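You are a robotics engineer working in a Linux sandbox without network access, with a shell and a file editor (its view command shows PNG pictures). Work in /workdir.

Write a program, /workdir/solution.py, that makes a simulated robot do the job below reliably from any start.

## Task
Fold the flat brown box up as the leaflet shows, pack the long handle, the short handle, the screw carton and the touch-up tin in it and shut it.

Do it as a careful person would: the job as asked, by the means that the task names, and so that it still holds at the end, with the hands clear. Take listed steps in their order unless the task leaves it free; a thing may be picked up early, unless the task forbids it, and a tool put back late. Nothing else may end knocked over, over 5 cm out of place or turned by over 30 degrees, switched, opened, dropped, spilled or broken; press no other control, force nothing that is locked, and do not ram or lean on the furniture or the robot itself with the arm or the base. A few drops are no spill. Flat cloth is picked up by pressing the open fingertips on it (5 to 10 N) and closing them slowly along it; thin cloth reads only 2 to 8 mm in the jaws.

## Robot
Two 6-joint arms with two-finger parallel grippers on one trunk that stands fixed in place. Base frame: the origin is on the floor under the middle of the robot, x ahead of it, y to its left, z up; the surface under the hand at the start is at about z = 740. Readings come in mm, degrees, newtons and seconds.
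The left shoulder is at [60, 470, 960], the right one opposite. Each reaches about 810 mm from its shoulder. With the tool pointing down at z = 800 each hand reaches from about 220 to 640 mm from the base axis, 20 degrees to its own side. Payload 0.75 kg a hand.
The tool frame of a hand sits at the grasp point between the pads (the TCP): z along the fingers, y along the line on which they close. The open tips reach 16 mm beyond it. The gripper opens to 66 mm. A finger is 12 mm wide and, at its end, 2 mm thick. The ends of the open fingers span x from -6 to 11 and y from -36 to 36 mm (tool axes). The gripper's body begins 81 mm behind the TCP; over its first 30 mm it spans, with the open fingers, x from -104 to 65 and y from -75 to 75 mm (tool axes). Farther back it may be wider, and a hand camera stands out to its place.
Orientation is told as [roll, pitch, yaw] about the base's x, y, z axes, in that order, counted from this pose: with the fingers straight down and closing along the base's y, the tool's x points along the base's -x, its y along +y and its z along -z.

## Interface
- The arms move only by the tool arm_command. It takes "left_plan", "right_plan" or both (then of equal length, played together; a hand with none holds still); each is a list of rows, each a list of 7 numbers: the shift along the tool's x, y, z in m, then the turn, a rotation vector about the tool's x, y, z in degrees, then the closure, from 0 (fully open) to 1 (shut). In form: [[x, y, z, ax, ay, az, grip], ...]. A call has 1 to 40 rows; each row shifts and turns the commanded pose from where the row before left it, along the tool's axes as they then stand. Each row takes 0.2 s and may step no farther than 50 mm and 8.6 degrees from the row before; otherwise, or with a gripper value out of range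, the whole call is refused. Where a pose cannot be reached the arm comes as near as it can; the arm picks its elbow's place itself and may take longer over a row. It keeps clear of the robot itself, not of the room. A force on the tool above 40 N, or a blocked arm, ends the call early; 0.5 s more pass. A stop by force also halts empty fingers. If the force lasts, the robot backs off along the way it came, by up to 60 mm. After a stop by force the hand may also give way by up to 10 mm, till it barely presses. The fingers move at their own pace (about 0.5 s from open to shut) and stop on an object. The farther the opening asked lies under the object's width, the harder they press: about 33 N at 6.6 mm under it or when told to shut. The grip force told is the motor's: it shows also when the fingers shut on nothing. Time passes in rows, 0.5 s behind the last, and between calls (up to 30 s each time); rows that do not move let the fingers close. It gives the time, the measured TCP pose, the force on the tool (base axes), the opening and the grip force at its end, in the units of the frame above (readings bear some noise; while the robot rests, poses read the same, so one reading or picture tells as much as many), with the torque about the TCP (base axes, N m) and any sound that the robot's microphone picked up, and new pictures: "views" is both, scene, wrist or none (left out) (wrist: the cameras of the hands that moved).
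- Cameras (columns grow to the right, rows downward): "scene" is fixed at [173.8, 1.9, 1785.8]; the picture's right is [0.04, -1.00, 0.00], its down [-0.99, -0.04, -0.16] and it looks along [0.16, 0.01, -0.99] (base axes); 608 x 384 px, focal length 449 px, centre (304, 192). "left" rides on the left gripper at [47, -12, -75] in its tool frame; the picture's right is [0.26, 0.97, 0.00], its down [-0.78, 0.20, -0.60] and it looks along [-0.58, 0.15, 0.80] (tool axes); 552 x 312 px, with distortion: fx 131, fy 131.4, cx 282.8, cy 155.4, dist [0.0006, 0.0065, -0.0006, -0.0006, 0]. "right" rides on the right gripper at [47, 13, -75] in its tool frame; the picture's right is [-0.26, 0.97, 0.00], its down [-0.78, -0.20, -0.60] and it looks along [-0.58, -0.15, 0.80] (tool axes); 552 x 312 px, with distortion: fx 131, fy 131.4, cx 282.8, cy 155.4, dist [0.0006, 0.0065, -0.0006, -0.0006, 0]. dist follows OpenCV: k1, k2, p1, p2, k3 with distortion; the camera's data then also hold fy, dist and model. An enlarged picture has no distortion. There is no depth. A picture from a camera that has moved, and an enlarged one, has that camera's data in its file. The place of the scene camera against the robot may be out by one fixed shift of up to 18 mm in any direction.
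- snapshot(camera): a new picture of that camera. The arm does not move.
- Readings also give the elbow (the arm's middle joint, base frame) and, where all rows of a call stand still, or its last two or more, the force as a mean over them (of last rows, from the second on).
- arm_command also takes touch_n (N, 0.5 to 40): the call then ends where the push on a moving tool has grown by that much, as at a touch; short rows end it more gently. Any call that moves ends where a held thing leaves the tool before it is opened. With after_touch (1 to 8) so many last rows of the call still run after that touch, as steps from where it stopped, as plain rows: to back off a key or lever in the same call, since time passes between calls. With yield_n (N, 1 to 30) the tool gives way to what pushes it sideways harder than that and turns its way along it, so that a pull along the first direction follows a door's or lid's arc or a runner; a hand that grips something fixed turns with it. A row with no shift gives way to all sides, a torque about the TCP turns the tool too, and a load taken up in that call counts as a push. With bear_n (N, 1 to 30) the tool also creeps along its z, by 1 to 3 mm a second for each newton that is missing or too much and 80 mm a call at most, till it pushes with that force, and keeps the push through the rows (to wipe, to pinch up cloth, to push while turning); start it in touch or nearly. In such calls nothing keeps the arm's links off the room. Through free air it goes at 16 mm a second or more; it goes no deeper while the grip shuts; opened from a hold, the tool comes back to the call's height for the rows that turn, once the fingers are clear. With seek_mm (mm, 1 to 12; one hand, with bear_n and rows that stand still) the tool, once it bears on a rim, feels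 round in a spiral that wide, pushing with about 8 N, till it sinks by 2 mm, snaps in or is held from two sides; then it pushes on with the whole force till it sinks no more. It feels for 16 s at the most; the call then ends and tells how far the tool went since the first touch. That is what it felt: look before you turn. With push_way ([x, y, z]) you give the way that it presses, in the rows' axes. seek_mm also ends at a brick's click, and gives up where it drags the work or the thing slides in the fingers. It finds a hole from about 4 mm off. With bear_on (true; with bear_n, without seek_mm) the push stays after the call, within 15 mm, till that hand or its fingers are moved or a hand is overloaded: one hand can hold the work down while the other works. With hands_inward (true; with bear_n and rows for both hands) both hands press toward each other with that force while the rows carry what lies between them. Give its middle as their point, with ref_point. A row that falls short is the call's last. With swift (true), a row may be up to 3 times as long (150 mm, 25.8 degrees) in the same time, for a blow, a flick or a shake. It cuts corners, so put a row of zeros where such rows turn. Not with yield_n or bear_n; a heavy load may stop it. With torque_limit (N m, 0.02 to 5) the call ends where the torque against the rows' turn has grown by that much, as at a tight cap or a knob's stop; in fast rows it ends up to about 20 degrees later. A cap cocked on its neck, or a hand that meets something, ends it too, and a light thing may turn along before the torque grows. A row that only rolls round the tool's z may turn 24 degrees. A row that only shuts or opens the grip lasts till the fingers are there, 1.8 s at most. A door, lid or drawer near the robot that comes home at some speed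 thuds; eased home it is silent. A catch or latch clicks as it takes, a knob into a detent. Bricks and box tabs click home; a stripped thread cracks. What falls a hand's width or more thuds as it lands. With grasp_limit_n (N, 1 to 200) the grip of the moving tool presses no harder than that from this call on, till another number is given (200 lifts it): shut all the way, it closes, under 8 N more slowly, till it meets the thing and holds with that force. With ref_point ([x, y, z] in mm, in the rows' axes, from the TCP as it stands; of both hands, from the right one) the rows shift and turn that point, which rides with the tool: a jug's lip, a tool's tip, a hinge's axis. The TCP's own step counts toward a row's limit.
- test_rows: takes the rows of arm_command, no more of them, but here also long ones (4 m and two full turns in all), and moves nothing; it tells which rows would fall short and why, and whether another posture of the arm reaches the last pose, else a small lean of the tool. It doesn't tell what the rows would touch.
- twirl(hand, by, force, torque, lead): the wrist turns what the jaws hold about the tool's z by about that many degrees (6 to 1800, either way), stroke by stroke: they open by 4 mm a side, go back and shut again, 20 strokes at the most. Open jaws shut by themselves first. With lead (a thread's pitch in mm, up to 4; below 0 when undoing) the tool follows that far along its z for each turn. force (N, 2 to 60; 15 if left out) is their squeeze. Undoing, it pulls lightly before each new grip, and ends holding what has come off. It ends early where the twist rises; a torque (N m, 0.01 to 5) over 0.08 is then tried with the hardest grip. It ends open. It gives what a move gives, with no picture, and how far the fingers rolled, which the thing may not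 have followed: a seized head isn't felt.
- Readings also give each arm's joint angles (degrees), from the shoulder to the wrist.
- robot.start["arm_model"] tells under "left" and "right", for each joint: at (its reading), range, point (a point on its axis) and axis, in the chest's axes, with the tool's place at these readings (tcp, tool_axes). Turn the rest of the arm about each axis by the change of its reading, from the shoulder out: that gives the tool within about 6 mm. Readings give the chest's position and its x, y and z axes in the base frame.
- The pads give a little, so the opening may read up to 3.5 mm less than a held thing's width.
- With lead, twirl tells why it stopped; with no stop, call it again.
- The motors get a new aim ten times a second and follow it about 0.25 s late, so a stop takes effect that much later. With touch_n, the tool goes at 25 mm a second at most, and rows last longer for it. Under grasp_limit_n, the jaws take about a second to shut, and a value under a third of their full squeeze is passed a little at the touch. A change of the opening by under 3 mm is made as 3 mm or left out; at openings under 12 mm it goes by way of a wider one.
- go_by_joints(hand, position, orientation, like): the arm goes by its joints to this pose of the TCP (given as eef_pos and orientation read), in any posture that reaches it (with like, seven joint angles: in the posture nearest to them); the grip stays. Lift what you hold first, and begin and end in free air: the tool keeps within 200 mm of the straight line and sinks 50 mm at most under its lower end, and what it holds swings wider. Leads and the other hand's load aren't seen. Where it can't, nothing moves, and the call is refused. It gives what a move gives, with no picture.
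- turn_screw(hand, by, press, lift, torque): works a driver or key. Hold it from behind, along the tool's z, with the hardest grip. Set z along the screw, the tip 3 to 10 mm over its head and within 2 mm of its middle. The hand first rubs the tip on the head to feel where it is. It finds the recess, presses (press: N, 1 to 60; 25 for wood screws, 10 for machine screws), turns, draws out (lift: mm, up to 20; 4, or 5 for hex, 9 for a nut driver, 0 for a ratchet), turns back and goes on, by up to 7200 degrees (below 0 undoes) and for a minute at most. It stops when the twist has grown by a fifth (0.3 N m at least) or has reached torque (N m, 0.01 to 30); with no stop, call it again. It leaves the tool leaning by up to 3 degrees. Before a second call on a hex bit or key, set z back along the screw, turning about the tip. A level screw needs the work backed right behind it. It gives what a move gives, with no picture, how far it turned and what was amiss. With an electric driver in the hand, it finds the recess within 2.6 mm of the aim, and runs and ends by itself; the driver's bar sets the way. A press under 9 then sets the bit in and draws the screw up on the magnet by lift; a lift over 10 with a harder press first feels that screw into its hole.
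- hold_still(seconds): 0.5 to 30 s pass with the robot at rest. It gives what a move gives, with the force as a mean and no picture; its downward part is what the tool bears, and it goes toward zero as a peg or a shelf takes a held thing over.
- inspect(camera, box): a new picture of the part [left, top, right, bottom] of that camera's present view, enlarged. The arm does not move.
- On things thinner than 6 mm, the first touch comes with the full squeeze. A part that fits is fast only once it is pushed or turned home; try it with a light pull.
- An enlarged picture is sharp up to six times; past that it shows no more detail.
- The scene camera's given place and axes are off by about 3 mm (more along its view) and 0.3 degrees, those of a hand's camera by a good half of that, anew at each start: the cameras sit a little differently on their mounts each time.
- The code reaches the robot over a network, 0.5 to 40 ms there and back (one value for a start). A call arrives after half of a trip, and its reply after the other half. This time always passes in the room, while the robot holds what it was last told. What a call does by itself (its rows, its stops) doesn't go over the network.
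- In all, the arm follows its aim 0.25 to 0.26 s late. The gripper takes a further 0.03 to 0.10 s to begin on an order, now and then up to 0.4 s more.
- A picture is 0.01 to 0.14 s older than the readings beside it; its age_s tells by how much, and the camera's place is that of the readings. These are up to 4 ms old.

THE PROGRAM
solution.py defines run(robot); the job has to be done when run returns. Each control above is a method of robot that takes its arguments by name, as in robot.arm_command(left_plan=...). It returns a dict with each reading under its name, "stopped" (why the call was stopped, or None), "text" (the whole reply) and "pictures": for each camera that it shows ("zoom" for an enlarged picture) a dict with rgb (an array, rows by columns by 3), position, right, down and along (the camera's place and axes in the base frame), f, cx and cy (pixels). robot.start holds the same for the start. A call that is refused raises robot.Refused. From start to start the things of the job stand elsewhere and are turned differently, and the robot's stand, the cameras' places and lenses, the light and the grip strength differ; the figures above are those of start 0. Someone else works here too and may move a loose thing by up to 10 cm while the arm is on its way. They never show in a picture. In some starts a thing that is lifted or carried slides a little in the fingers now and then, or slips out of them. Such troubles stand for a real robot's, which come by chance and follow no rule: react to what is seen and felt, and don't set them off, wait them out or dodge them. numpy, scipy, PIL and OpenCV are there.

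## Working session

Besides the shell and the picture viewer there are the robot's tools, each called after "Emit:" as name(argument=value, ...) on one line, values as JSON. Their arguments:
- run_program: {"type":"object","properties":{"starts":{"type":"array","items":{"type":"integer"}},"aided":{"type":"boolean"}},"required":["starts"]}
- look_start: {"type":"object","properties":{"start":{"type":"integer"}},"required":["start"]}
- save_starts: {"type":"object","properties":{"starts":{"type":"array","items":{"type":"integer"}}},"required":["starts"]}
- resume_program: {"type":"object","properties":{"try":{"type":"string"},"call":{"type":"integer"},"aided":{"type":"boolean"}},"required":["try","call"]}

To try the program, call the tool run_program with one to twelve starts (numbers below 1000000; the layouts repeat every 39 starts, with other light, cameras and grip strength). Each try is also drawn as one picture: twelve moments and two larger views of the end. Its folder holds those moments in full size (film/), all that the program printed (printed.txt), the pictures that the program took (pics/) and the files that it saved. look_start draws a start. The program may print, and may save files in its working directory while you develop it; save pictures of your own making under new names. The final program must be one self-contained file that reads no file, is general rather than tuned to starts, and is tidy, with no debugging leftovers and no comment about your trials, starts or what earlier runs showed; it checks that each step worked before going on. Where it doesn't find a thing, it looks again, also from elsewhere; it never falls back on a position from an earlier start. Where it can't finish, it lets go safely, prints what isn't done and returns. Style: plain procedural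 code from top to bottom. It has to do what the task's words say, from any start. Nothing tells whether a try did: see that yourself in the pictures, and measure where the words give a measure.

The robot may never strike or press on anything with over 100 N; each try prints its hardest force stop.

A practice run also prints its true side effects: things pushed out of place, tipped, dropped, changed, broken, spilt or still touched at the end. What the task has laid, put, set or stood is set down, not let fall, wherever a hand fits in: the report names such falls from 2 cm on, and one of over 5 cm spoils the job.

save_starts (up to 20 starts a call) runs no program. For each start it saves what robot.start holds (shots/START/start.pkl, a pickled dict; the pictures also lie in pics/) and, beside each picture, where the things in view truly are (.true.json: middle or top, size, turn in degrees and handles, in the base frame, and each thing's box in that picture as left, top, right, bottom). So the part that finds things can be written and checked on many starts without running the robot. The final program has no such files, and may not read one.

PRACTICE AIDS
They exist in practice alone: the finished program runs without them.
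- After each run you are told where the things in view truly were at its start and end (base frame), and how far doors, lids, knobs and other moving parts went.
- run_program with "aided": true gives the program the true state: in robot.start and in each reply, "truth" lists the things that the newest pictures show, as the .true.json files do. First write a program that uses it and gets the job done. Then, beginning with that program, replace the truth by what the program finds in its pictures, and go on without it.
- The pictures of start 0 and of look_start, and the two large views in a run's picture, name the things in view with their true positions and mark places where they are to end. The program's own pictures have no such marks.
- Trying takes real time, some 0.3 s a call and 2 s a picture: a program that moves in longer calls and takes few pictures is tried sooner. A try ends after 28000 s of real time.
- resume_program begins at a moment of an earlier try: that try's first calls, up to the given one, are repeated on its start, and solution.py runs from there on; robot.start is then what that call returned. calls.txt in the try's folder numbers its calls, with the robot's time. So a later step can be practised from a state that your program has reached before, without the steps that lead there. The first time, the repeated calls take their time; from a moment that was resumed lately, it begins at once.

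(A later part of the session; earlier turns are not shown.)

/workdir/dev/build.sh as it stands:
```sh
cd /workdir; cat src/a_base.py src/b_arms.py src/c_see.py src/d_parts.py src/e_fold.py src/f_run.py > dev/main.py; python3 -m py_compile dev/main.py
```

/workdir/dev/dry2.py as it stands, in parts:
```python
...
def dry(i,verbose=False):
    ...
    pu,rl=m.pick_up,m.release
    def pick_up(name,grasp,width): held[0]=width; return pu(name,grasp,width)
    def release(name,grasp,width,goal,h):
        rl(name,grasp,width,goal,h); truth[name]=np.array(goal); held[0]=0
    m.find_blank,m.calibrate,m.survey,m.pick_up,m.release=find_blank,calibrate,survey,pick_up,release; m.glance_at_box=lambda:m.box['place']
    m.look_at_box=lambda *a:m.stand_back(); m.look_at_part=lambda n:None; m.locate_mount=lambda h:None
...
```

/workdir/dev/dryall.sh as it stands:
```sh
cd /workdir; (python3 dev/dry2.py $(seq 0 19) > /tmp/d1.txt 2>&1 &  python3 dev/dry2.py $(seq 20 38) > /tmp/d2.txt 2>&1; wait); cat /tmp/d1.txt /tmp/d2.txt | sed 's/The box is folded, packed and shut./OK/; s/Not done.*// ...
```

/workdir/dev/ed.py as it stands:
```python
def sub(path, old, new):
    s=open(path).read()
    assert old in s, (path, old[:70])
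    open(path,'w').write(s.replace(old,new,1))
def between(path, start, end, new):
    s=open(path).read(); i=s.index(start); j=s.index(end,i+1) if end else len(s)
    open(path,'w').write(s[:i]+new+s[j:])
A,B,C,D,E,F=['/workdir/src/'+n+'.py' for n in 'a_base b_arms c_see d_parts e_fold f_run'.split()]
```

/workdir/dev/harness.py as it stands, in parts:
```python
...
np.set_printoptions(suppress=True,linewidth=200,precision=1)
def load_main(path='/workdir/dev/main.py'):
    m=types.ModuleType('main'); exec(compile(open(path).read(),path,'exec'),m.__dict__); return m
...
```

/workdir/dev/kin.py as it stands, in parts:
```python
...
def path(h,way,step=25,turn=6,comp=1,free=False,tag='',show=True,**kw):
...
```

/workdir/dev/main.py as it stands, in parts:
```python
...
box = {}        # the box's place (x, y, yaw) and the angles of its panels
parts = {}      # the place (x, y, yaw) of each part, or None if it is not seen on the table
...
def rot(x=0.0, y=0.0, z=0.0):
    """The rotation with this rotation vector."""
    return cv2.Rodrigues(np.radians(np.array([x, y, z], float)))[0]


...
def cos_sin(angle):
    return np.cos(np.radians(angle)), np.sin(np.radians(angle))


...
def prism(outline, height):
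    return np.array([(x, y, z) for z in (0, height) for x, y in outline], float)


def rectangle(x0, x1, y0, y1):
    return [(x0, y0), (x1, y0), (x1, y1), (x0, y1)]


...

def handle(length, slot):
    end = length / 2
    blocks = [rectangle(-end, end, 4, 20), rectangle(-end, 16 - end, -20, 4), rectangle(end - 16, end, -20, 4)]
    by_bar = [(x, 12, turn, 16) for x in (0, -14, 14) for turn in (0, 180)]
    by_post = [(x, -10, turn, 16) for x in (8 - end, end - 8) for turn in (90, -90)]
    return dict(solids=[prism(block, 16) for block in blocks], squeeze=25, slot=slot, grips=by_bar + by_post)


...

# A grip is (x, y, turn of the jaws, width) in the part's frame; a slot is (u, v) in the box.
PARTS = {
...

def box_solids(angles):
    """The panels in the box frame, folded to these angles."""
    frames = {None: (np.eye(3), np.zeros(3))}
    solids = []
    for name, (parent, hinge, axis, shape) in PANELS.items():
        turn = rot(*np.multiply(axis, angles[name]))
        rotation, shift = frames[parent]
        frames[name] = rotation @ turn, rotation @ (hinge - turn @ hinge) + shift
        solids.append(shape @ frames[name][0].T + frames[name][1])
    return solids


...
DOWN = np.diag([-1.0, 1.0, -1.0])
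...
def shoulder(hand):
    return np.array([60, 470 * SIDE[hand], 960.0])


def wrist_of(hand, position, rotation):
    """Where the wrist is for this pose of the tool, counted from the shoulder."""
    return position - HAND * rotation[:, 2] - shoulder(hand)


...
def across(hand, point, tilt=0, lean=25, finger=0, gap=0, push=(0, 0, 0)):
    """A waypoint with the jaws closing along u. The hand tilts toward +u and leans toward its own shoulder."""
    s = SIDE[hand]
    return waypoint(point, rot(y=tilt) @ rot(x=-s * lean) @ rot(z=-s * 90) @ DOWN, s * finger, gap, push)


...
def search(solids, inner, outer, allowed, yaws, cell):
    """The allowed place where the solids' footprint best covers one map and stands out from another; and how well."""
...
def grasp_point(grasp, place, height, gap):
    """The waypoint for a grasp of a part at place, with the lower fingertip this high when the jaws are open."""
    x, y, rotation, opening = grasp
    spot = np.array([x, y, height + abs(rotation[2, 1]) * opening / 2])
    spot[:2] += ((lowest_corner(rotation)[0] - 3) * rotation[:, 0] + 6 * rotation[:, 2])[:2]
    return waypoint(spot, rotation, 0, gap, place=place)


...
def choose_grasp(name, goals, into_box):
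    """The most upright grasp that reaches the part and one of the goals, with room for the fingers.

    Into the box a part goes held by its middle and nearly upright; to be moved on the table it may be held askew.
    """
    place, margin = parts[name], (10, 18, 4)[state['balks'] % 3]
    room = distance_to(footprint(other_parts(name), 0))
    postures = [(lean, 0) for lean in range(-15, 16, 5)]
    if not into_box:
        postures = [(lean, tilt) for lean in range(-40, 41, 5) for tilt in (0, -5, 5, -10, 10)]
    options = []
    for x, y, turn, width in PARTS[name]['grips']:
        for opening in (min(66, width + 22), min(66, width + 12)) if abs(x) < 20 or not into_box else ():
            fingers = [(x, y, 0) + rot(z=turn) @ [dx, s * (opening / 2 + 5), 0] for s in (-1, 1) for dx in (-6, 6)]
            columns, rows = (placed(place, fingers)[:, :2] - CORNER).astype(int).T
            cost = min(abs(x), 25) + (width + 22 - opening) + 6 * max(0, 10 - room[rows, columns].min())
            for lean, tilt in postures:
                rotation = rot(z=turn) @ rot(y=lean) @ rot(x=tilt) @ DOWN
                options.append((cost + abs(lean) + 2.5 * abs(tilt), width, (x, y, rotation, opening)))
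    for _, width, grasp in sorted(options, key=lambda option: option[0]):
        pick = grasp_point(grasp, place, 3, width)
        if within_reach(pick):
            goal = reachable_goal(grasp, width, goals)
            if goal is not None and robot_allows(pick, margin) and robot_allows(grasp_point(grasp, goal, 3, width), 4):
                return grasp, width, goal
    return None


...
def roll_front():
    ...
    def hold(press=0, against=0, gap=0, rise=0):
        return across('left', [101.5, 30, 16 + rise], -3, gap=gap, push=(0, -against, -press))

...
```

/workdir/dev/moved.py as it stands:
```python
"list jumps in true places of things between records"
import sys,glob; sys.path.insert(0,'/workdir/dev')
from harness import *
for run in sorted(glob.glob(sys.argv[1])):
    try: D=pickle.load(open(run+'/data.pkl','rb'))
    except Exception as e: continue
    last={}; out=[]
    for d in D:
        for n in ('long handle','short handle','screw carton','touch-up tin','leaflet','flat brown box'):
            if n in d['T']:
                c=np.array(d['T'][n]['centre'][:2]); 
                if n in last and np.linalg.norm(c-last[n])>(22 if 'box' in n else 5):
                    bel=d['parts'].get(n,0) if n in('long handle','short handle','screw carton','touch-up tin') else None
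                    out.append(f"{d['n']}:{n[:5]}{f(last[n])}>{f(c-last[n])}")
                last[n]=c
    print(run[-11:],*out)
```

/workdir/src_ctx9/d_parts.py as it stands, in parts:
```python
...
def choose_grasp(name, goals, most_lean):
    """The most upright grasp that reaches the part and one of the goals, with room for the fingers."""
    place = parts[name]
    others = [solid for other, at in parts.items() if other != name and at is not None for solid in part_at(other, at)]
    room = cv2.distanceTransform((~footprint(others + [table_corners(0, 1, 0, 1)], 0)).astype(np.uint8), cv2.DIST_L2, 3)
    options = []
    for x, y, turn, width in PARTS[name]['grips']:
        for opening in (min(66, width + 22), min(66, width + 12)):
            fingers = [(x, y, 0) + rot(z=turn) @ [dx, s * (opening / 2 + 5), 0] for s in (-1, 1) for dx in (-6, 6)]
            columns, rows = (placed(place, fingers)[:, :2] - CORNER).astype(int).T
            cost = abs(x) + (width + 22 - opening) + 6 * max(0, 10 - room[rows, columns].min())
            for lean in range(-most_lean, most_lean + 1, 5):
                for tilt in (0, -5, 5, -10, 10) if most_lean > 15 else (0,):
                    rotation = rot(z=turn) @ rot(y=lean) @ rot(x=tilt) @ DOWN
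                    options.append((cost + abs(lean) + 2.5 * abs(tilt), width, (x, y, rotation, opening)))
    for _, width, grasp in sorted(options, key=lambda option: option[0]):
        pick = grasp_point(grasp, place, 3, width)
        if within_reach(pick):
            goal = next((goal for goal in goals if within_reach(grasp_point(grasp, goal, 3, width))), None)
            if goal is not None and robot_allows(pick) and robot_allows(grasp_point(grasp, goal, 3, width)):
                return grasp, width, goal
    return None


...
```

```bash
cd /workdir && for s in 144 152; do echo == $s; sed -n '/^# 32 survey/,/^4[2] /p' runs/090_start$s/out.txt | cut -c1-200; done; sed -n '/^# 57 survey/,/^66 /p;' runs/090_start152/out.txt | cut -c1-200; python3 dev/moved.py 'runs/090*' | cut -c1-420
```

```text
== 144
# 32 survey 5s long [558 -127]err[1 1 -1] short[369 -125]err[1 2 0] screw[305 -221]err[1 3 -1] touch[507 -63]err[-0 0 0] edge230
35 pick_up  l[-17 231 244]e[-2 1 0]F[2 0 -0]g66 R[148 -304 96]e[0 -0 0]F[-15 -10 -1]g66 
# 36 look_at_part 1s long [560 -129]err[3 -1 -0]
37 pick_up  l[-17 231 244]e[-2 1 0]F[2 -0 -0]g66 R[149 -308 18]e[0 -3 -0]F[-2 -2 3]g38 
38 pick_up  l[-17 231 244]e[-2 1 0]F[1 -0 0]g66 R[147 -309 15]e[-2 -3 -5]F[-4 -2 0]g16/25 
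39 pick_up  l[-17 231 244]e[-2 1 0]F[1 -1 0]g66 R[142 -311 33]e[-6 -6 -28]F[7 5 -13]g16/25 
#! 40 set_down  l[-17 231 244]e[-2 1 0]F[3 -1 2]g66 R[132 -315 18]e[105 45 -43]F[-10 -8 -2]g16/25  stopped in row 3 (right hand): the force on the tool passed its limit at 40 N (the readings are from 
#! Moving the long handle: stopped in row 3 (right hand): the force on the tool passed its limit at 40 N (the readings are from after the stop); the commanded pose is now the measured one
41 let_go  l[-17 231 244]e[-0 0 -0]F[3 -1 2]g66 R[133 -315 19]e[0 0 0]F[-12 -7 -3]g16/25 
42 let_go  l[-17 231 244]e[-0 0 -0]F[2 -0 1]g66 R[135 -314 22]e[3 1 4]F[-11 -8 -0]g36 
== 152
# 32 survey 6s long [431 -20]err[-2 2 -0] short[458 -154]err[-1 3 -1] screw[569 -106]err[-4 2 3] touch[259 -236]err[-4 6 0] edge186
35 pick_up  l[-27 115 244]e[-2 1 -1]F[2 -1 -0]g66 R[-34 -281 96]e[0 0 -0]F[-11 -15 0]g66 
# 36 look_at_part 1s long [431 -21]err[-2 1 -0]
37 pick_up  l[-27 115 244]e[-2 1 -1]F[3 -0 -0]g66 R[-35 -284 17]e[-1 -1 -1]F[-3 -4 3]g38 
38 pick_up  l[-27 115 244]e[-2 1 -1]F[2 -1 0]g66 R[-36 -285 16]e[-1 -1 -4]F[6 10 3]g16/21 
39 pick_up  l[-27 115 244]e[-2 1 -1]F[2 -0 -1]g66 R[-41 -288 28]e[-7 -5 -33]F[16 22 -15]g16/21 
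#! 40 set_down  l[-27 115 244]e[-1 1 -1]F[4 -1 3]g66 R[-44 -293 25]e[100 205 -36]F[-11 -15 -3]g16/21  stopped in row 2 (right hand): the force on the tool passed its limit at 40 N (the readings are fr
#! Moving the long handle: stopped in row 2 (right hand): the force on the tool passed its limit at 40 N (the readings are from after the stop); the commanded pose is now the measured one
41 let_go  l[-27 115 244]e[-0 0 -0]F[3 -1 2]g66 R[-44 -293 23]e[-0 0 -1]F[-11 -14 -2]g16/21 
42 let_go  l[-27 115 244]e[-0 0 -0]F[2 0 3]g66 R[-44 -292 25]e[0 1 -0]F[-8 -12 1]g36 
# 57 survey 5s long [426 -34]err[-1 2 -0] short[457 -153]err[-2 4 -0] screw[569 -106]err[-4 2 3] touch[259 -236]err[-4 6 0] edge186
60 pick_up  l[49 180 238]e[1 0 0]F[-1 -0 1]g66 R[-36 -298 97]e[1 -1 1]F[-11 -15 0]g66 
# 61 look_at_part 2s long [425 -35]err[-2 1 -1]
62 pick_up  l[49 180 238]e[1 0 0]F[-1 0 1]g66 R[-39 -301 16]e[-1 -2 -2]F[-6 -9 4]g38 
63 pick_up  l[49 180 238]e[1 0 0]F[-0 -1 -1]g66 R[-40 -300 16]e[-2 -2 -4]F[8 11 3]g16/20 
64 pick_up  l[49 180 238]e[1 0 0]F[0 -0 1]g66 R[-47 -305 26]e[-9 -6 -35]F[10 14 -16]g16/20 
#! 65 set_down  l[49 180 238]e[1 0 0]F[1 1 1]g66 R[-49 -310 23]e[90 165 -38]F[-10 -14 -2]g16/20  stopped in row 2 (right hand): the force on the tool passed its limit at 40 N (the readings are from af
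#! Moving the long handle: stopped in row 2 (right hand): the force on the tool passed its limit at 40 N (the readings are from after the stop); the commanded pose is now the measured one
66 let_go  l[49 180 238]e[0 0 0]F[1 0 -0]g66 R[-50 -309 22]e[-0 0 -2]F[-11 -13 -1]g16/20 
90_start124 46:long [353 -78]>[-34 -197] 56:short[385 -224]>[14 -2] 66:screw[520 -193]>[-94 -119] 76:touch[473 -95]>[-48 -289] 84:flat [451 159]>[-51 -123] 141:flat [404 43]>[-17 -15] 267:flat [394 31]>[-10 -84] 354:long [319 -275]>[81 275] 373:short[399 -226]>[-30 176] 392:screw[426 -312]>[-53 211] 411:touch[425 -384]>[27 301]
90_start129 44:flat [357 78]>[23 -42] 225:flat [381 34]>[5 -84] 312:long [277 -213]>[118 218] 335:short[391 -339]>[-53 18] 351:short[338 -321]>[30 274] 371:screw[396 -239]>[-25 143] 390:touch[445 -438]>[4 364] 432:long [395 3]>[1 -8] 432:short[369 -49]>[0 -8] 432:screw[371 -97]>[0 -9] 432:touch[449 -74]>[0 -9]
90_start132 46:long [398 -191]>[-11 -29] 54:flat [307 169]>[74 -122] 227:flat [400 51]>[-13 -100] 314:long [387 -220]>[7 223] 337:short[254 -271]>[46 77] 354:short[300 -194]>[66 144] 373:screw[509 -342]>[-141 242] 392:touch[358 -287]>[97 206]
90_start134 46:long [484 -58]>[-205 -258] 56:short[324 -216]>[28 -41] 64:flat [486 228]>[-82 -170] 99:flat [404 58]>[-14 -23] 248:flat [406 51]>[-19 -98] 358:long [279 -316]>[109 318] 377:short[352 -257]>[1 206] 396:screw[550 -249]>[-194 151] 415:touch[423 -240]>[17 159]
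90_start136 47:short[395 -193]>[0 -28] 57:touch[477 -105]>[-80 -164] 65:flat [360 65]>[26 -33] 240:flat [393 37]>[-9 -86] 326:long [602 -190]>[-196 188] 349:short[395 -221]>[73 2] 365:short[468 -219]>[-91 165] 385:screw[295 -248]>[84 145] 404:touch[397 -269]>[62 187] 446:long [404 -4]>[-1 -7] 446:short[375 -58]>[0 -7] 446:screw[375 -104]>[0 -7] 446:touch[457 -84]>[0 -6]
90_start141 46:long [417 -127]>[-15 -218] 57:screw[264 -201]>[235 -69] 67:touch[541 -144]>[-221 -79] 75:flat [407 173]>[-5 -134] 263:flat [419 45]>[-23 -96] 349:long [402 -345]>[9 345] 368:short[409 -273]>[-27 224] 387:screw[499 -270]>[-113 171] 399:touch[320 -223]>[-44 39] 410:touch[276 -184]>[-11 11] 426:touch[265 -173]>[198 94]
90_start144 52:long [557 -128]>[-14 -11] 71:long [543 -139]>[-109 -82] 82:short[368 -127]>[-67 -287] 92:touch[507 -63]>[-98 -207] 100:flat [371 148]>[17 -108] 273:flat [402 45]>[-15 -94] 360:long [434 -221]>[-30 224] 379:short[301 -414]>[69 364] 398:screw[304 -224]>[71 126] 417:touch[409 -270]>[45 191]
90_start145 47:long [375 -19]>[99 -203] 57:short[509 -120]>[-52 -177] 67:screw[258 -82]>[179 -275] 75:flat [407 261]>[3 -206] 110:flat [410 55]>[-13 -25] 295:flat [403 28]>[-10 -82] 402:long [474 -222]>[-62 224] 421:short[457 -297]>[-72 248] 440:screw[437 -357]>[-51 261] 459:touch[359 -249]>[108 169]
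90_start150 46:long [292 -52]>[117 -318] 57:screw[415 -87]>[53 -139] 67:touch[397 -165]>[72 -121] 75:flat [372 190]>[2 -146] 257:flat [377 24]>[5 -76] 349:long [409 -370]>[-16 367] 368:short[396 -272]>[-29 218] 388:screw[468 -226]>[-95 125] 407:touch[469 -286]>[-26 203]
90_start151 46:long [283 -91]>[141 -325] 56:screw[411 -183]>[-19 -41] 66:touch[527 -86]>[-65 -141] 74:flat [430 191]>[-33 -149] 256:flat [404 37]>[-12 -85] 342:long [424 -416]>[-21 421] 361:short[290 -247]>[89 199] 381:screw[392 -224]>[-9 127] 400:touch[462 -227]>[-2 149]
90_start152 52:long [433 -22]>[-6 -14] 77:long [427 -36]>[-10 -15] 97:long [417 -51]>[-42 -184] 107:short[459 -157]>[-57 -149] 117:screw[573 -108]>[-75 -126] 125:flat [387 274]>[7 -224] 308:flat [392 35]>[-1 -83] 394:long [375 -235]>[31 236] 413:short[402 -306]>[-25 257] 432:screw[498 -234]>[-118 137] 451:touch[263 -241]>[197 166]
90_start153 46:long [570 -100]>[-223 -123] 57:screw[338 -80]>[87 -223] 67:touch[300 -140]>[54 -128] 75:flat [401 183]>[-14 -143] 154:flat [401 50]>[-20 -21] 258:flat [387 28]>[-5 -79] 345:long [347 -223]>[43 226] 389:short[489 -239]>[-126 191] 408:screw[425 -303]>[-63 209] 427:touch[354 -268]>[85 187]
```

```bash
cd /workdir && for s in 129 132 136 141; do echo == $s; grep -B4 -A0 'did not close' runs/090_start$s/out.txt | cut -c1-200;  grep -A22 'did not close' runs/090_start$s/out.txt | grep survey | cut -c1-200; done; sed -n '/^20[4-9] roll/,/^#! roll_front/p' runs/090_start145/out.txt | head -24 | cut -c1-190
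```

```text
== 129
323 pick_up  l[-7 332 244]e[2 2 6]F[3 -0 0]g66 R[16 -296 97]e[1 2 1]F[3 1 4]g66 
# 324 look_at_part 2s short[392 -337]err[1 2 0]
325 pick_up  l[-7 332 244]e[2 1 6]F[3 -0 -0]g66 R[15 -297 19]e[1 1 1]F[2 1 3]g38 
326 pick_up  l[-7 332 244]e[2 1 6]F[2 0 -1]g66 R[14 -298 19]e[0 0 -1]F[5 2 -1]g0 
#! Moving the short handle: the jaws did not close on the short handle
336 survey  l[-8 332 245]e[1 0 7]F[1 0 -0]g66 R[19 -374 265]e[2 1 -2]F[0 1 -5]g66 
339 survey  l[-8 332 245]e[1 0 7]F[1 -1 0]g66 R[34 -215 268]e[1 2 0]F[-8 -3 -2]g66 
# 340 survey 6s short[341 -319]err[3 2 0] screw[398 -236]err[2 4 -0] touch[448 -436]err[3 2 0] edge187
== 132
325 pick_up  l[-11 330 238]e[2 -0 -0]F[-1 1 -1]g66 R[-137 -238 94]e[-2 1 -2]F[1 -0 4]g66 
# 326 look_at_part 2s short[254 -271]err[0 -0 0]
327 pick_up  l[-11 330 238]e[2 -0 -0]F[-2 0 -0]g66 R[-136 -236 17]e[-2 -0 -1]F[2 2 4]g38 
328 pick_up  l[-11 330 238]e[2 -0 -0]F[-1 1 0]g66 R[-138 -239 16]e[-4 -3 -3]F[0 0 -4]g0 
#! Moving the short handle: the jaws did not close on the short handle
338 survey  l[-11 331 238]e[2 -0 0]F[-2 -0 -1]g66 R[13 -373 264]e[-2 -2 -3]F[1 0 -5]g66 
341 survey  l[-10 331 238]e[2 -0 0]F[-1 1 -0]g66 R[26 -214 266]e[-2 -1 -1]F[-8 -3 -2]g66 
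# 342 survey 8s short[302 -195]err[2 -1 -1] screw[509 -349]err[-0 -7 0] touch[358 -292]err[0 -4 0] edge192
== 136
337 pick_up  l[-6 330 234]e[1 -1 -3]F[-1 0 1]g66 R[-0 -156 96]e[1 -2 0]F[-5 -4 1]g64 
# 338 look_at_part 2s short[397 -222]err[2 -0 0]
339 pick_up  l[-6 330 234]e[1 -1 -4]F[-1 0 0]g66 R[-3 -160 17]e[-0 -4 -1]F[-1 -1 3]g37 
340 pick_up  l[-6 330 234]e[1 -1 -4]F[-1 1 1]g66 R[-4 -162 16]e[-2 -6 -3]F[-2 0 -1]g0 
#! Moving the short handle: the jaws did not close on the short handle
350 survey  l[-7 330 233]e[0 -1 -4]F[-1 -0 0]g66 R[2 -372 268]e[-1 -2 1]F[0 0 -5]g66 
353 survey  l[-7 330 233]e[0 -1 -4]F[-0 1 1]g66 R[22 -215 267]e[3 -2 -0]F[-8 -3 -3]g66 
# 354 survey 5s short[469 -216]err[1 3 0] screw[297 -245]err[2 3 0] touch[400 -267]err[3 2 0] edge234
== 141
398 pick_up  l[-9 336 240]e[1 1 2]F[3 -1 1]g66 R[-80 -165 96]e[2 -0 0]F[1 0 3]g64 
# 399 look_at_part 0s touch[303 -214]err[27 -30 0]
400 pick_up  l[-9 336 240]e[0 1 2]F[3 -1 1]g66 R[-89 -163 17]e[1 -1 -1]F[0 0 4]g58 
401 pick_up  l[-9 336 240]e[0 1 2]F[2 -1 1]g66 R[-91 -165 16]e[-2 -3 -3]F[2 1 -1]g6 
#! Moving the touch-up tin: the jaws did not close on the touch-up tin
411 survey  l[-11 329 241]e[-1 -1 3]F[-3 1 -2]g66 R[11 -369 267]e[1 -0 -0]F[1 1 -5]g66 
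414 survey  l[-11 329 241]e[-1 -1 3]F[-2 1 1]g66 R[27 -211 266]e[1 1 -2]F[-8 -3 -1]g66 
# 415 survey 4s touch[258 -169]err[-8 4 0] edge183
204 roll_front  L[98 30 30]e[-2 1 -4]F[6 -4 20]g2/28 R[57 -202 28]e[-2 -1 -1]F[-6 -4 3]g0 fS=90 F=17
205 roll_front  L[98 30 30]e[-2 1 -4]F[0 4 19]g2/28 R[55 -118 104]e[-4 2 1]F[-7 -10 2]g44 fS=92 F=84 ffe=90 T=8 I=7
206 roll_front  L[98 30 30]e[-2 0 -4]F[-3 9 17]g2/28 R[55 -83 88]e[-4 3 -3]F[-7 -9 4]g44 F=91 T=40 I=13 nfe=93
207 roll_front  L[99 30 30]e[-2 0 -4]F[-2 8 17]g2/28 R[54 -78 71]e[-5 1 -5]F[-2 -3 6]g51 T=64 nfe=97
208 roll_front  L[98 30 30]e[-2 0 -4]F[-8 4 18]g2/28 R[55 -78 60]e[-4 0 -6]F[-4 -1 8]g55 T=69 I=25
209 roll_front  L[99 30 30]e[-2 0 -4]F[3 -4 22]g2/28 R[55 -76 48]e[-4 -2 -9]F[-6 -5 6]g43 F=87 nS=89 T=92 I=22 nfe=90
#! 210 roll_front  L[99 30 30]e[-1 1 -4]F[2 -1 2]g2/28 R[57 -78 40]e[-2 -2 -8]F[5 5 1]g39 T=97 I=30 stopped in row 6 (right hand): the held thing left the tool; the commanded pose is now the
211 roll_front  L[100 30 30]e[-1 1 -4]F[-9 10 19]g2/28 R[57 -77 43]e[-2 -1 -5]F[-9 -8 0]g39/3 I=26
212 roll_front  L[100 30 29]e[-1 1 -4]F[-5 7 18]g2/28 R[57 -78 42]e[-2 -0 -0]F[-12 -11 8]g33/4 I=34
213 roll_front  L[100 30 29]e[-1 1 -5]F[-5 5 19]g2/28 R[58 -80 39]e[-1 0 2]F[-14 -14 8]g25/8 I=50
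#! 214 roll_front  L[100 30 30]e[-1 1 -4]F[2 -0 3]g2/28 R[58 -80 39]e[-1 9 7]F[6 7 4]g26/4 I=48 stopped in row 1 (right hand): the held thing left the tool; the commanded pose is now the mea
215 roll_front  L[100 31 30]e[-0 2 -4]F[10 -6 18]g2/29 R[59 -82 39]e[-0 6 7]F[11 18 1]g18/28 I=62
216 roll_front  l[100 31 30]e[-0 2 -4]F[9 -5 19]g2/28 R[59 -82 39]e[-0 6 9]F[-10 -9 -0]g18/28 
217 roll_front  l[100 31 29]e[-1 1 -5]F[7 -6 18]g2/28 R[60 -86 37]e[1 2 7]F[-12 -13 10]g10/28 F=90 T=70 I=107
#! 218 roll_front  L[99 31 29]e[175 115 -46]F[4 -2 4]g2/28 r[59 -86 37]e[0 2 7]F[-12 -13 11]g9/27  left hand out of reach, approached as far as the arm can: row 1 (row 1: the arm would meet 
#! roll_front: a pose was out of reach
```

```bash
cd /workdir && cat > /tmp/g.py <<'EOT'
import sys,glob,re; sys.path.insert(0,'/workdir/dev')
from harness import *
for d in sorted(glob.glob('runs/090*')+glob.glob('runs/087*')+glob.glob('runs/079*')):
    L=open(d+'/out.txt').read().split('\n')
    for i,l in enumerate(L):
        mm=re.match(r'# (\d+) look_at_part \S+ long \[(\d+) (-?\d+)\]',l)
        if mm:
            x,y=int(mm[2]),int(mm[3]); r=np.hypot(x-60,y+470)
            rows=[re.search(r'R\[.*?\]e\[.*?\]F\[.*?\]g\S+',k) for k in L[i-1:i+5]]
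            if r>480: print(d[5:],mm[1],x,y,f'r{r:.0f}',*[k[0][k[0].index('e'):] for k in rows if k])
EOT
python3 /tmp/g.py
```

```text
079_start101 36 467 -84 r561 e[-0 -1 -2]F[-11 -10 -1]g66 e[0 -2 -2]F[-0 -2 3]g38 e[0 -2 -4]F[5 6 2]g16 e[-1 -1 -4]F[8 6 -7]g16 e[-0 -3 -3]F[1 0 1]g16
079_start87 36 375 -46 r528 e[1 0 1]F[-9 -11 0]g66 e[-2 -0 -2]F[-3 -3 3]g38 e[-4 -0 -4]F[0 1 2]g16 e[-2 0 -6]F[-4 -2 -8]g16 e[-2 -1 -4]F[-1 0 3]g16
079_start87 354 494 -220 r501 e[-1 2 0]F[-10 -6 1]g66 e[-1 2 -2]F[2 2 3]g38 e[-3 -1 -4]F[3 2 2]g16 e[55 -72 -38]F[1 1 -0]g0
079_start87 377 481 -226 r487 e[-1 -0 -2]F[-8 -6 1]g66 e[-1 1 -0]F[2 2 4]g38 e[-2 -1 -2]F[-2 -1 -1]g16 e[-3 -1 -6]F[-10 -13 -4]g16 e[-2 -1 -6]F[-12 -15 -4]g16
079_start92 36 393 -118 r485 e[-0 -0 0]F[-6 -7 2]g66 e[-1 -1 -1]F[-1 -1 4]g38 e[-3 -2 -4]F[-0 -2 0]g16 e[-2 -1 -7]F[10 7 -9]g16 e[-1 -2 -3]F[2 -1 2]g16
079_start99 36 465 -124 r533 e[-1 -0 -1]F[-12 -9 -1]g66 e[1 -1 1]F[1 1 8]g38 e[1 -1 -0]F[4 4 3]g16 e[39 99 -0]F[1 2 1]g0
087_start142 448 469 -211 r484 e[-2 2 0]F[-8 -5 1]g66 e[-1 -1 0]F[-0 1 2]g38 e[-3 -2 -2]F[2 -0 0]g16/20 e[-3 -1 -5]F[-10 -14 -4]g16/21 e[-2 -0 -2]F[1 -1 4]g16/20
087_start148 36 466 -25 r602 e[1 0 -0]F[-11 -14 0]g66 e[-2 -1 -2]F[-1 -1 2]g38 e[-2 -1 -4]F[-6 -8 0]g16/20 e[7 204 -41]F[-10 -14 -2]g16/21
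087_start148 59 459 -37 r589 e[1 -0 -2]F[-11 -15 0]g64 e[1 -2 -1]F[-0 0 3]g38 e[-1 -3 -3]F[-6 -7 1]g16/21 e[-6 216 -39]F[-12 -14 -2]g16/21
087_start148 82 449 -54 r570 e[1 0 0]F[-7 -9 0]g64 e[1 1 1]F[2 1 3]g38 e[-1 -1 -2]F[9 10 6]g16/21 e[-5 174 -39]F[-10 -12 -2]g16/21
087_start148 105 443 -72 r552 e[-0 -1 -1]F[-11 -11 1]g66 e[0 -1 -0]F[-0 -0 3]g38 e[-1 -2 -4]F[-3 -3 2]g16/20 e[-3 -2 -7]F[10 7 -8]g16/20 e[-2 -1 -7]F[10 6 -8]g16/20
090_start124 36 360 -73 r498 e[-1 -0 -1]F[-7 -10 1]g66 e[-1 0 -1]F[2 3 3]g38 e[-3 -1 -4]F[3 4 0]g16/20 e[-4 -1 -7]F[-1 -1 -9]g16/20 e[-1 -1 -4]F[7 5 -7]g16/20
090_start134 36 486 -62 r590 e[-1 -1 -1]F[-3 -4 1]g66 e[-1 -1 -2]F[-1 -0 3]g38 e[-4 -3 -5]F[-0 0 3]g16/20 e[-2 -2 -8]F[3 3 -8]g16/20 e[-2 -2 -3]F[6 4 -8]g16/20
090_start136 319 602 -188 r611 e[-1 -2 1]F[-14 -8 -1]g66 e[-1 -2 -1]F[-5 -2 3]g38 e[-1 -2 -3]F[0 0 0]g16/25 e[-2 -2 -10]F[1 1 -10]g16/25 e[-3 -3 -5]F[-0 1 -10]g16/25
090_start141 36 413 -124 r494 e[0 -0 0]F[-7 -6 2]g66 e[-1 -2 -1]F[-0 -0 3]g38 e[-3 -3 -2]F[-2 -2 0]g16/21 e[-2 -4 -5]F[0 0 -8]g16/20 e[-2 0 -4]F[7 3 -8]g16/21
090_start144 36 560 -129 r605 e[0 -0 0]F[-15 -10 -1]g66 e[0 -3 -0]F[-2 -2 3]g38 e[-2 -3 -5]F[-4 -2 0]g16/25 e[-6 -6 -28]F[7 5 -13]g16/25 e[105 45 -43]F[-10 -8 -2]g16/25
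090_start144 61 545 -141 r586 e[1 -1 -0]F[-14 -10 -1]g65 e[0 -3 -1]F[-0 0 3]g38 e[-0 -3 -3]F[-3 -1 0]g16/25 e[-1 -3 -10]F[-1 -0 -9]g16/25 e[-2 -1 -8]F[10 6 -8]g16/25
090_start145 36 370 -19 r547 e[0 -0 0]F[-7 -11 0]g66 e[-2 -1 -2]F[-3 -6 4]g38 e[-2 -0 -4]F[1 1 1]g16/24 e[-1 0 -5]F[2 4 -8]g16/24 e[-2 -1 -6]F[8 7 -8]g16/24
090_start145 395 471 -220 r481 e[1 -1 -2]F[-7 -5 2]g66 e[-1 -0 -2]F[0 0 3]g38 e[-2 -2 -4]F[0 -1 1]g16/25 e[-2 0 -7]F[1 -0 -8]g16/25 e[-2 -1 -5]F[0 -0 -9]g16/24
090_start150 36 294 -47 r483 e[0 -1 0]F[-6 -11 0]g66 e[-1 -1 -1]F[-0 -0 3]g38 e[-2 -2 -3]F[1 2 1]g16/20 e[-2 -2 -8]F[0 -1 -8]g16/21 e[-1 -2 -5]F[9 3 -8]g16/21
090_start152 36 431 -21 r582 e[0 0 -0]F[-11 -15 0]g66 e[-1 -1 -1]F[-3 -4 3]g38 e[-1 -1 -4]F[6 10 3]g16/21 e[-7 -5 -33]F[16 22 -15]g16/21 e[100 205 -36]F[-11 -15 -3]g16/21
090_start152 61 425 -35 r568 e[1 -1 1]F[-11 -15 0]g66 e[-1 -2 -2]F[-6 -9 4]g38 e[-2 -2 -4]F[8 11 3]g16/20 e[-9 -6 -35]F[10 14 -16]g16/20 e[90 165 -38]F[-10 -14 -2]g16/20
090_start152 86 416 -50 r551 e[1 1 1]F[-9 -12 1]g66 e[-1 -1 -2]F[-10 -12 6]g38 e[-2 -2 -4]F[5 7 4]g16/20 e[-2 -1 -10]F[1 1 -9]g16/21 e[-2 -1 -6]F[8 7 -9]g16/21
090_start153 36 584 -107 r637 e[0 -1 -2]F[-16 -12 0]g66 e[-1 -2 -3]F[-6 -3 3]g39 e[-3 -2 -4]F[-7 -4 2]g16/22 e[-6 -3 -18]F[1 1 -11]g16/20 e[-2 -1 -5]F[7 7 -7]g16/20
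```

```bash
cd /workdir && grep -H "other arm" runs/0[6789]*/out.txt | grep -v let_go | sed 's/F\[[^]]*\]//g; s/out of reach, approached as far as the arm can//' | cut -c1-260; grep "calibrate" runs/090_start145/out.txt | grep '^#' | cut -c1-250; sed -n '/^#! 249/,/^# 2[67][0-9] look/p' runs/090_start145/out.txt | tail -3 | cut -c1-200; grep -h -A7 "look_at_part.* long" runs/090*/out.txt | grep -A1 lower_into | grep -o 'R\[.*' | head -40; cat dev/t_margin.py
```

```text
runs/067_start37/out.txt:#! 273 roll_front  L[-45 -41 92]e[20 43 17]g0 r[52 -84 32]e[4 4 7]g19  left hand : row 15 (row 15: the arm would meet the other arm; short by 4.0 mm and 0.0 degrees)
runs/067_start37/out.txt:#! 298 roll_front  L[-68 -85 83]e[-3 -1 -58]g0 R[49 -89 26]e[1 -1 1]g9  left hand : row 5 (row 5: the arm would meet the other arm; short by 15.0 mm and 0.0 degrees)
runs/079_start107/out.txt:#! 367 roll_front  L[-65 -54 99]e[11 31 23]g0 r[62 -83 42]e[-0 5 12]g5  left hand : row 17 (row 17: the arm would meet the other arm; short by 3.0 mm and 0.0 degrees)
runs/090_start145/out.txt:#! 218 roll_front  L[99 31 29]e[175 115 -46]g2/28 r[59 -86 37]e[0 2 7]g9/27  left hand : row 1 (row 1: the arm would meet the other arm; short by 9.0 mm and 1.0 degrees)
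runs/090_start145/out.txt:#! 249 roll_front  L[102 29 33]e[178 114 -42]g2/28 r[61 -88 34]e[2 -0 4]g9/12  left hand : row 2 (row 2: the arm would meet the other arm; short by 20.0 mm and 2.0 degrees)
# 27 calibrate 6s True [399.6 257.3 27.5] err[-7.3 -3.6 0.4]  sure 0.99 [-2.5 -0.5 0.7 7.5 1.2 -1.1] [0.4 -0.3 0.8 -0.6 0.1 -1.0] scene[5 -5 -11]
# 98 calibrate 5s True [403.1 54.8 3.4] err[-6.6 0.1 0.5]  sure 1.00 [-2.8 -1.0 1.4 7.5 0.9 -1.2] [0.5 -0.2 0.7 -0.7 0.0 -0.9] scene[8 -4 -11]
262 swing  l[-9 233 235]e[-1 2 -3]F[-5 2 0]g66 r[7 -174 235]e[1 -1 -3]F[-2 -1 -0]g64 
263 stand_back  L[-8 232 236]e[-0 1 -2]F[-3 1 -3]g66 R[6 -174 234]e[0 -1 -3]F[-2 -1 -3]g64 
# 266 look_at_box 2s [395.8 31.5 -2.9] err[-5.1 0.6 0.3] fS92/93 F90/89 T70/138 I108/47 nfe90/90 ffe90/83 fbe82/90 sure 0.95
R[-13 -192 60]e[-2 -0 -1]F[-5 -2 -0]g16/21 
R[-5 -188 95]e[-2 -1 -3]F[-0 -1 -10]g16/21 
R[-3 45 67]e[-0 1 -4]F[2 3 -0]g16/21 
R[-11 -184 59]e[-1 1 -2]F[-8 -6 -2]g16/23 
R[-4 -187 94]e[-1 0 -4]F[-2 -1 -10]g16/24 
R[-4 45 68]e[-1 1 -3]F[3 3 0]g16/23 
R[-7 -188 55]e[-4 -2 -6]F[8 6 -6]g16/21 
R[-6 -190 92]e[-3 -3 -6]F[-1 1 -11]g16/21 
R[-6 43 66]e[-3 -1 -5]F[2 3 -1]g16/20 
R[1 -165 93]e[-2 -2 -5]F[0 -0 -9]g16/20 
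R[3 66 66]e[-1 -2 -5]F[-9 -12 -2]g16/20 
R[1 65 20]e[-2 -3 -3]F[4 7 7]g16/21 
R[-8 -190 93]e[-3 -3 -5]F[-0 1 -10]g16/25 
R[-7 40 63]e[-2 -4 -8]F[-2 -4 -1]g16/24 
R[-7 43 21]e[-2 -1 -2]F[1 1 6]g16/24 
R[-2 -189 94]e[1 -2 -4]F[0 0 -10]g16/21 
R[-2 42 65]e[1 -2 -6]F[1 0 -0]g16/21 
R[-3 43 19]e[0 -1 -3]F[3 4 3]g16/20 
R[-5 -187 57]e[-2 -0 -4]F[9 5 -9]g16/25 
R[-4 -187 94]e[-1 0 -4]F[-0 -0 -9]g16/25 
R[-3 44 67]e[0 -0 -4]F[2 3 -1]g16/25 
R[-5 -188 93]e[-2 -1 -5]F[0 -0 -9]g16/24 
R[-5 42 66]e[-2 -2 -5]F[2 2 -0]g16/25 
R[-6 42 19]e[-3 -2 -4]F[-3 -5 3]g16/24 
R[-3 -187 91]e[0 -0 -7]F[0 0 -9]g16/21 
R[-2 42 62]e[1 -2 -9]F[1 1 -1]g16/21 
R[-1 44 21]e[2 0 -1]F[-3 -3 7]g16/21 
R[-5 -187 93]e[-2 0 -5]F[-1 -0 -9]g16/20 
R[-4 43 66]e[-1 -1 -5]F[3 2 -1]g16/21 
R[-3 43 20]e[-0 -1 -3]F[0 -0 1]g16/21 
R[-3 -189 92]e[-0 -2 -6]F[0 1 -10]g16/21 
R[-2 42 65]e[1 -2 -6]F[2 3 -2]g16/21 
R[-3 41 20]e[0 -3 -3]F[-7 -10 5]g16/20 
R[-4 -187 60]e[-1 -0 -1]F[-1 -1 -9]g16/20 
R[-6 -190 93]e[-3 -3 -5]F[-2 -0 -10]g16/21 
R[-4 42 66]e[-1 -2 -5]F[0 0 -0]g16/21 
def test(m,P):
    import numpy as np
    from harness import f
    for k in m.parts: m.parts[k]=None
    for name,place in (('short handle',(222,-222,-90)),('short handle',(222,-222,90)),('long handle',(227,-133,15)),('short handle',(230,-184,162)),('screw carton',(224,-145,-151)),('screw carton',(235,-69,-8)),('long handle',(246,-39,-84)),('touch-up tin',(215,-100,0)),('short handle',(238,-406,-68)),('long handle',(520,-200,30))):
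        m.parts[name]=np.array(place,float)
        x,y,_=m.placed(m.box['place'],[*m.PARTS[name]['slot'],0]); slots=[(x,y,m.box['place'][2]+t) for t in (0,180)]
        t=''
        for goals,lean in ((slots,15),([(420,-300,a) for a in range(-180,180,45)],40)):
            for margin in (8,14):
                n=P.n; r=m.choose_grasp(name,goals,lean,margin)
                if r is None: t+=f' m{margin} None({P.n-n})'; break
                R=m.rot(z=place[2])@r[0][2]; t+=f" m{margin} z{f(R[:2,2]*57)} x{f(R[:2,0],1)} o{r[0][3]}({P.n-n})"
            t+=' ||'
        print('#!',name,place,t); m.parts[name]=None
```

```bash
cd /workdir && cat > /tmp/p3.py <<'EOT'
from ed import *
sub(E,"across('left', [101.5, 30, 16 + rise], -3, gap=gap, push=(0, -against, -press))","across('left', [101.5, 36 + .4 * rise, 16 + rise], -3, 28, gap=gap, push=(0, -against, -press))")
sub(A,"def handle(length, slot):","def handle(length, slot, reach):")
sub(A,"    return dict(solids=[prism(block, 16) for block in blocks], squeeze=25, slot=slot, grips=by_bar + by_post)",
"    return dict(solids=[prism(block, 16) for block in blocks], squeeze=25, reach=reach, slot=slot,\n                grips=by_bar + by_post)")
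between(A,"# A grip is","def box_solids",'''# A grip is (x, y, turn of the jaws, width) in the part's frame, and a slot is (u, v) in the box.
# With the wrist farther out than reach, the shoulder is hardly strong enough to lift the part.
PARTS = {
    'long handle': handle(144, (0, 56), 535),
    'short handle': handle(96, (-27, 3), 570),
    'screw carton': dict(solids=[prism(rectangle(-28, 28, -17, 17), 20)], squeeze=10, reach=585, slot=(-20, -47),
                         grips=[(0, 0, 0, 34), (0, 0, 180, 34), (0, 0, 90, 56), (0, 0, -90, 56)]),
    'touch-up tin': dict(solids=[prism([18 * np.array(cos_sin(a)) for a in range(0, 360, 20)], 22)], squeeze=15,
                         reach=585, slot=(56, -20), grips=[(0, 0, turn, 36) for turn in range(0, 360, 30)])}


''')
sub(D,"""            cost = min(abs(x), 25) + (width + 22 - opening) + 6 * max(0, 10 - room[rows, columns].min())
            for lean, tilt in postures:
                rotation = rot(z=turn) @ rot(y=lean) @ rot(x=tilt) @ DOWN
                options.append((cost + abs(lean) + 2.5 * abs(tilt), width, (x, y, rotation, opening)))
""","""            cost = min(abs(x), 40) + (width + 22 - opening) + 6 * max(0, 10 - room[rows, columns].min())
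            for lean, tilt in postures:
                grasp = x, y, rot(z=turn) @ rot(y=lean) @ rot(x=tilt) @ DOWN, opening
                span = np.linalg.norm(wrist_of('right', *grasp_point(grasp, place, 3, width)[:2]))
                strain = 1.2 * max(0, span - PARTS[name]['reach'])
                options.append((cost + strain + abs(lean) + 2.5 * abs(tilt), width, grasp))
""")
P='/workdir/dev/dry2.py'
sub(P,"def pick_up(name,grasp,width): held[0]=width; return","def pick_up(name,grasp,width):\n        held[0]=width\n        if name=='long handle': p=m.grasp_point(grasp,m.parts[name],3,width); print(f'<w{np.linalg.norm(m.wrist_of(\"right\",*p[:2])):.0f} r{np.linalg.norm((p[0]-m.shoulder(\"right\"))[:2]):.0f} l{np.degrees(np.arccos(-grasp[2][2,2])):.0f} x{grasp[0]:.0f}>',end='')\n        return")
EOT
PYTHONPATH=dev python3 /tmp/p3.py; sh dev/build.sh; sh dev/dryall.sh; cat /tmp/d.txt | cut -c1-120
```

```text
39
0 <w537 r560 l15 x0><w348 r348 l0 x0>| OK  269
1 <w446 r446 l0 x0><w367 r367 l0 x0>| OK  275
2 <w384 r384 l0 x0><w423 r423 l0 x0>| OK  279
3 <w367 r367 l0 x0>| OK  255
4 <w433 r433 l0 x0><w308 r308 l0 x0>| OK  288
5 <w482 r482 l0 x0><w308 r308 l0 x0>| OK  289
6 <w416 r416 l0 x0>| OK  272
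7 <w499 r499 l0 x0><w322 r322 l0 x0>| OK  287
8 <w477 r477 l0 x0><w434 r434 l0 x0>| OK  282
9 <w536 r536 l0 x0><w356 r356 l0 x0>| OK  285
10 <w387 r387 l0 x0><w317 r317 l0 x0>| OK  288
11 <w472 r472 l0 x0><w403 r403 l0 x0>| OK  271
12 <w348 r348 l0 x0>| OK  266
13 <w473 r473 l0 x0><w308 r308 l0 x0>| OK  288
14 <w473 r473 l0 x0><w455 r455 l0 x0>| OK  282
15 <w451 r451 l0 x0><w344 r344 l0 x0>| OK  272
16 <w522 r522 l0 x0><w432 r432 l0 x0>| OK  263
17 <w543 r577 l10 x0><w322 r322 l0 x0>| OK  271
18 <w414 r414 l0 x0><w367 r367 l0 x0>| OK  281
19 <w543 r593 l15 x14>| OK  279
20 <w486 r486 l0 x0><w441 r441 l0 x0>| OK  264
21 <w539 r539 l0 x0><w344 r344 l0 x0>| OK  277
22 <w393 r393 l0 x0><w374 r374 l0 x0>| OK  270
23 <w535 r550 l5 x0><w413 r396 l5 x0>| OK  282
24 <w483 r483 l0 x0><w378 r378 l0 x0>| OK  278
25 <w413 r413 l0 x0><w432 r432 l0 x0>| OK  277
26 <w421 r421 l0 x0>| OK  282
27 <w528 r591 l25 x0><w454 r454 l0 x0>| OK  288
28 <w539 r560 l7 x0><w473 r473 l0 x0>| OK  279
29 <w473 r473 l0 x0><w308 r308 l0 x0>| OK  297
30 <w323 r323 l0 x0>| OK  273
31 <w540 r611 l40 x0><w308 r308 l0 x0>| OK  287
32 <w329 r329 l0 x0>| OK  276
33 <w490 r490 l0 x0><w321 r321 l0 x0>| OK  288
34 <w428 r428 l0 x0><w308 r308 l0 x0>| OK  277
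35 <w535 r589 l18 x0><w386 r386 l0 x0>| OK  282
36 <w531 r610 l25 x-64><w382 r382 l0 x0>| OK  279
37 <w523 r557 l10 x0><w367 r367 l0 x0>| OK  287
38 <w538 r538 l0 x0><w308 r308 l0 x0>| OK  291
```

```bash
cd /workdir && cat > /tmp/p4.py <<'EOT'
from ed import *
sub(D,"cost = min(abs(x), 40) + (width","cost = abs(x) + (width")
sub(D,"for lean in range(-40, 41, 5) for tilt","for lean in range(-40, 31, 5) for tilt")
EOT
PYTHONPATH=dev python3 /tmp/p4.py; sh dev/build.sh; python3 dev/dry2.py 31 36 27; python3 -m pyflakes dev/main.py 2>&1 | head; for f in src/*.py; do awk -v f=$f 'length>120{print f":"FNR": "length": "$0}' $f; done; cat dev/build.sh
```

```text
31 <w538 r611 l30 x0><w308 r308 l0 x0>| The box is folded, packed and shut.  287
36 <w553 r615 l27 x0><w382 r382 l0 x0>| The box is folded, packed and shut.  278
27 <w528 r591 l25 x0><w454 r454 l0 x0>| The box is folded, packed and shut.  288
python3.13: No module named pyflakes
src/b_arms.py:203: 121:     return placed(place, point - rotation @ lowest_corner(rotation, finger * gap / 2)), axes @ rotation, gap, axes @ push
src/c_see.py:23: 122:     return rot(*rotvec(np.array([picture[axis] for axis in ('right', 'down', 'along')]).T)), np.array(picture['position'])
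src/c_see.py:204: 121:     """The box's place and angles that best explain the views. Free panels may be a little off, changed ones anywhere."""
src/c_see.py:350: 122:     offset = (inner - (response.shape[1] - 1) / 2) / 2 + (before - after) / np.minimum(before - 2 * at + after, -1e-6) / 4
src/c_see.py:361: 125:         marks[((pose[1] - EDGE[:, 0]) * EDGE[:, 1]).sum(1) > 0, 0, 2] = .5     # an edge that faces the camera shows its foot
src/c_see.py:380: 126:             return np.r_[soft * np.arcsinh(((pixels - targets) * normals).sum(1) / soft), values[:3] / 30, values[3:] / loose]
src/c_see.py:417: 121:     for dx, dy, z, yaw, outward, sideways in ((0, 60, 130, 45, 10, 0), (20, 0, 90, -10, 25, 10), (0, 30, 90, 90, 20, 25),
src/c_see.py:458: 124:             terms += [(position - eye) / (.3 + loose[:3].max() / 2), rotvec(axes @ rotation.T) / (.1 + loose[3:].max() / 2)]
src/c_see.py:484: 121:     eye = eye - [*climb(lambda shift: covered([solid + [*shift, 0] for solid in flat], seen, 'card'), [0, 0], [8, 8]), 0]
src/d_parts.py:89: 126:                     options.append((8 * max(0, 14 - gaps.min()) + gaps.mean() + np.hypot(x - 420, y + 280) / 12, (x, y, yaw)))
src/e_fold.py:99: 123:     go([edge(0, 5), edge(0, 5, push=(0, 0, -3)), edge(0, push=(-7, 0, -2))], [hold(0), hold(0, (4, 0, -16)), firm], step=3)
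src/e_fold.py:102: 126:     go([lift(22 + 24 * share, 1 + 6 * share) for share in shares] + [edge(22, 15)] * 2 + [edge(10, 15, 30), edge(10, 15, 70)],
src/e_fold.py:103: 122:        [hold(0, (5 * share, 0, -8 - 8 * share)) for share in shares] + [hold(0, (0, 0, -6)), hold(10), hold(50)], step=15)
src/e_fold.py:115: 124:             ([grip(angle) for angle in [*angles[1:], *[56] * 8]], [hold(4 * cos_sin(angle)[1], 1) for angle in angles[1:]]),
src/e_fold.py:126: 123:         return across('left', [s * (hinge + 9), v, 3 + rise], 4 * s, 20 if kind == 'wing' else 28, push=(0, 0, -9 * press))
src/e_fold.py:155: 121:         return across(holder, [-hinge, v, 16 + rise], 5, 28, gap=0 if press else 44, push=(.55 * against, 0, -press / 2))
src/e_fold.py:202: 121:         return across('left', [s * (101.5 + (outward - inward) / 2), v, 16 + rise], -3, 24, gap=max(0, inward + outward))
src/e_fold.py:288: 123:     go([hold(), hold(gap=40), hold(gap=40), hold(gap=40, rise=60), across('left', [-15, 45, 75], -8), ridge(35), ridge(5)],
src/e_fold.py:348: 121:         return across('left', on_lid(.85 * angle, .15 * angle, 95, 18 + away) + [-95, 0, 0], 5, 25 - .7 * angle, gap=gap)
src/e_fold.py:395: 128:     go([backing(0, against=3)], [jaws(0, 46, 66, 0, 0, press) for press in (3, 10, 16) for _ in range(3)], step=5, rubbing=True)
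src/f_run.py:53: 129:         arms[hand] = {'offsets': np.zeros(6), 'gap': 66, 'camera axes': rotation.T @ axes, 'camera': (eye - position) @ rotation}
cd /workdir; cat src/a_base.py src/b_arms.py src/c_see.py src/d_parts.py src/e_fold.py src/f_run.py > dev/main.py; python3 -m py_compile dev/main.py
```

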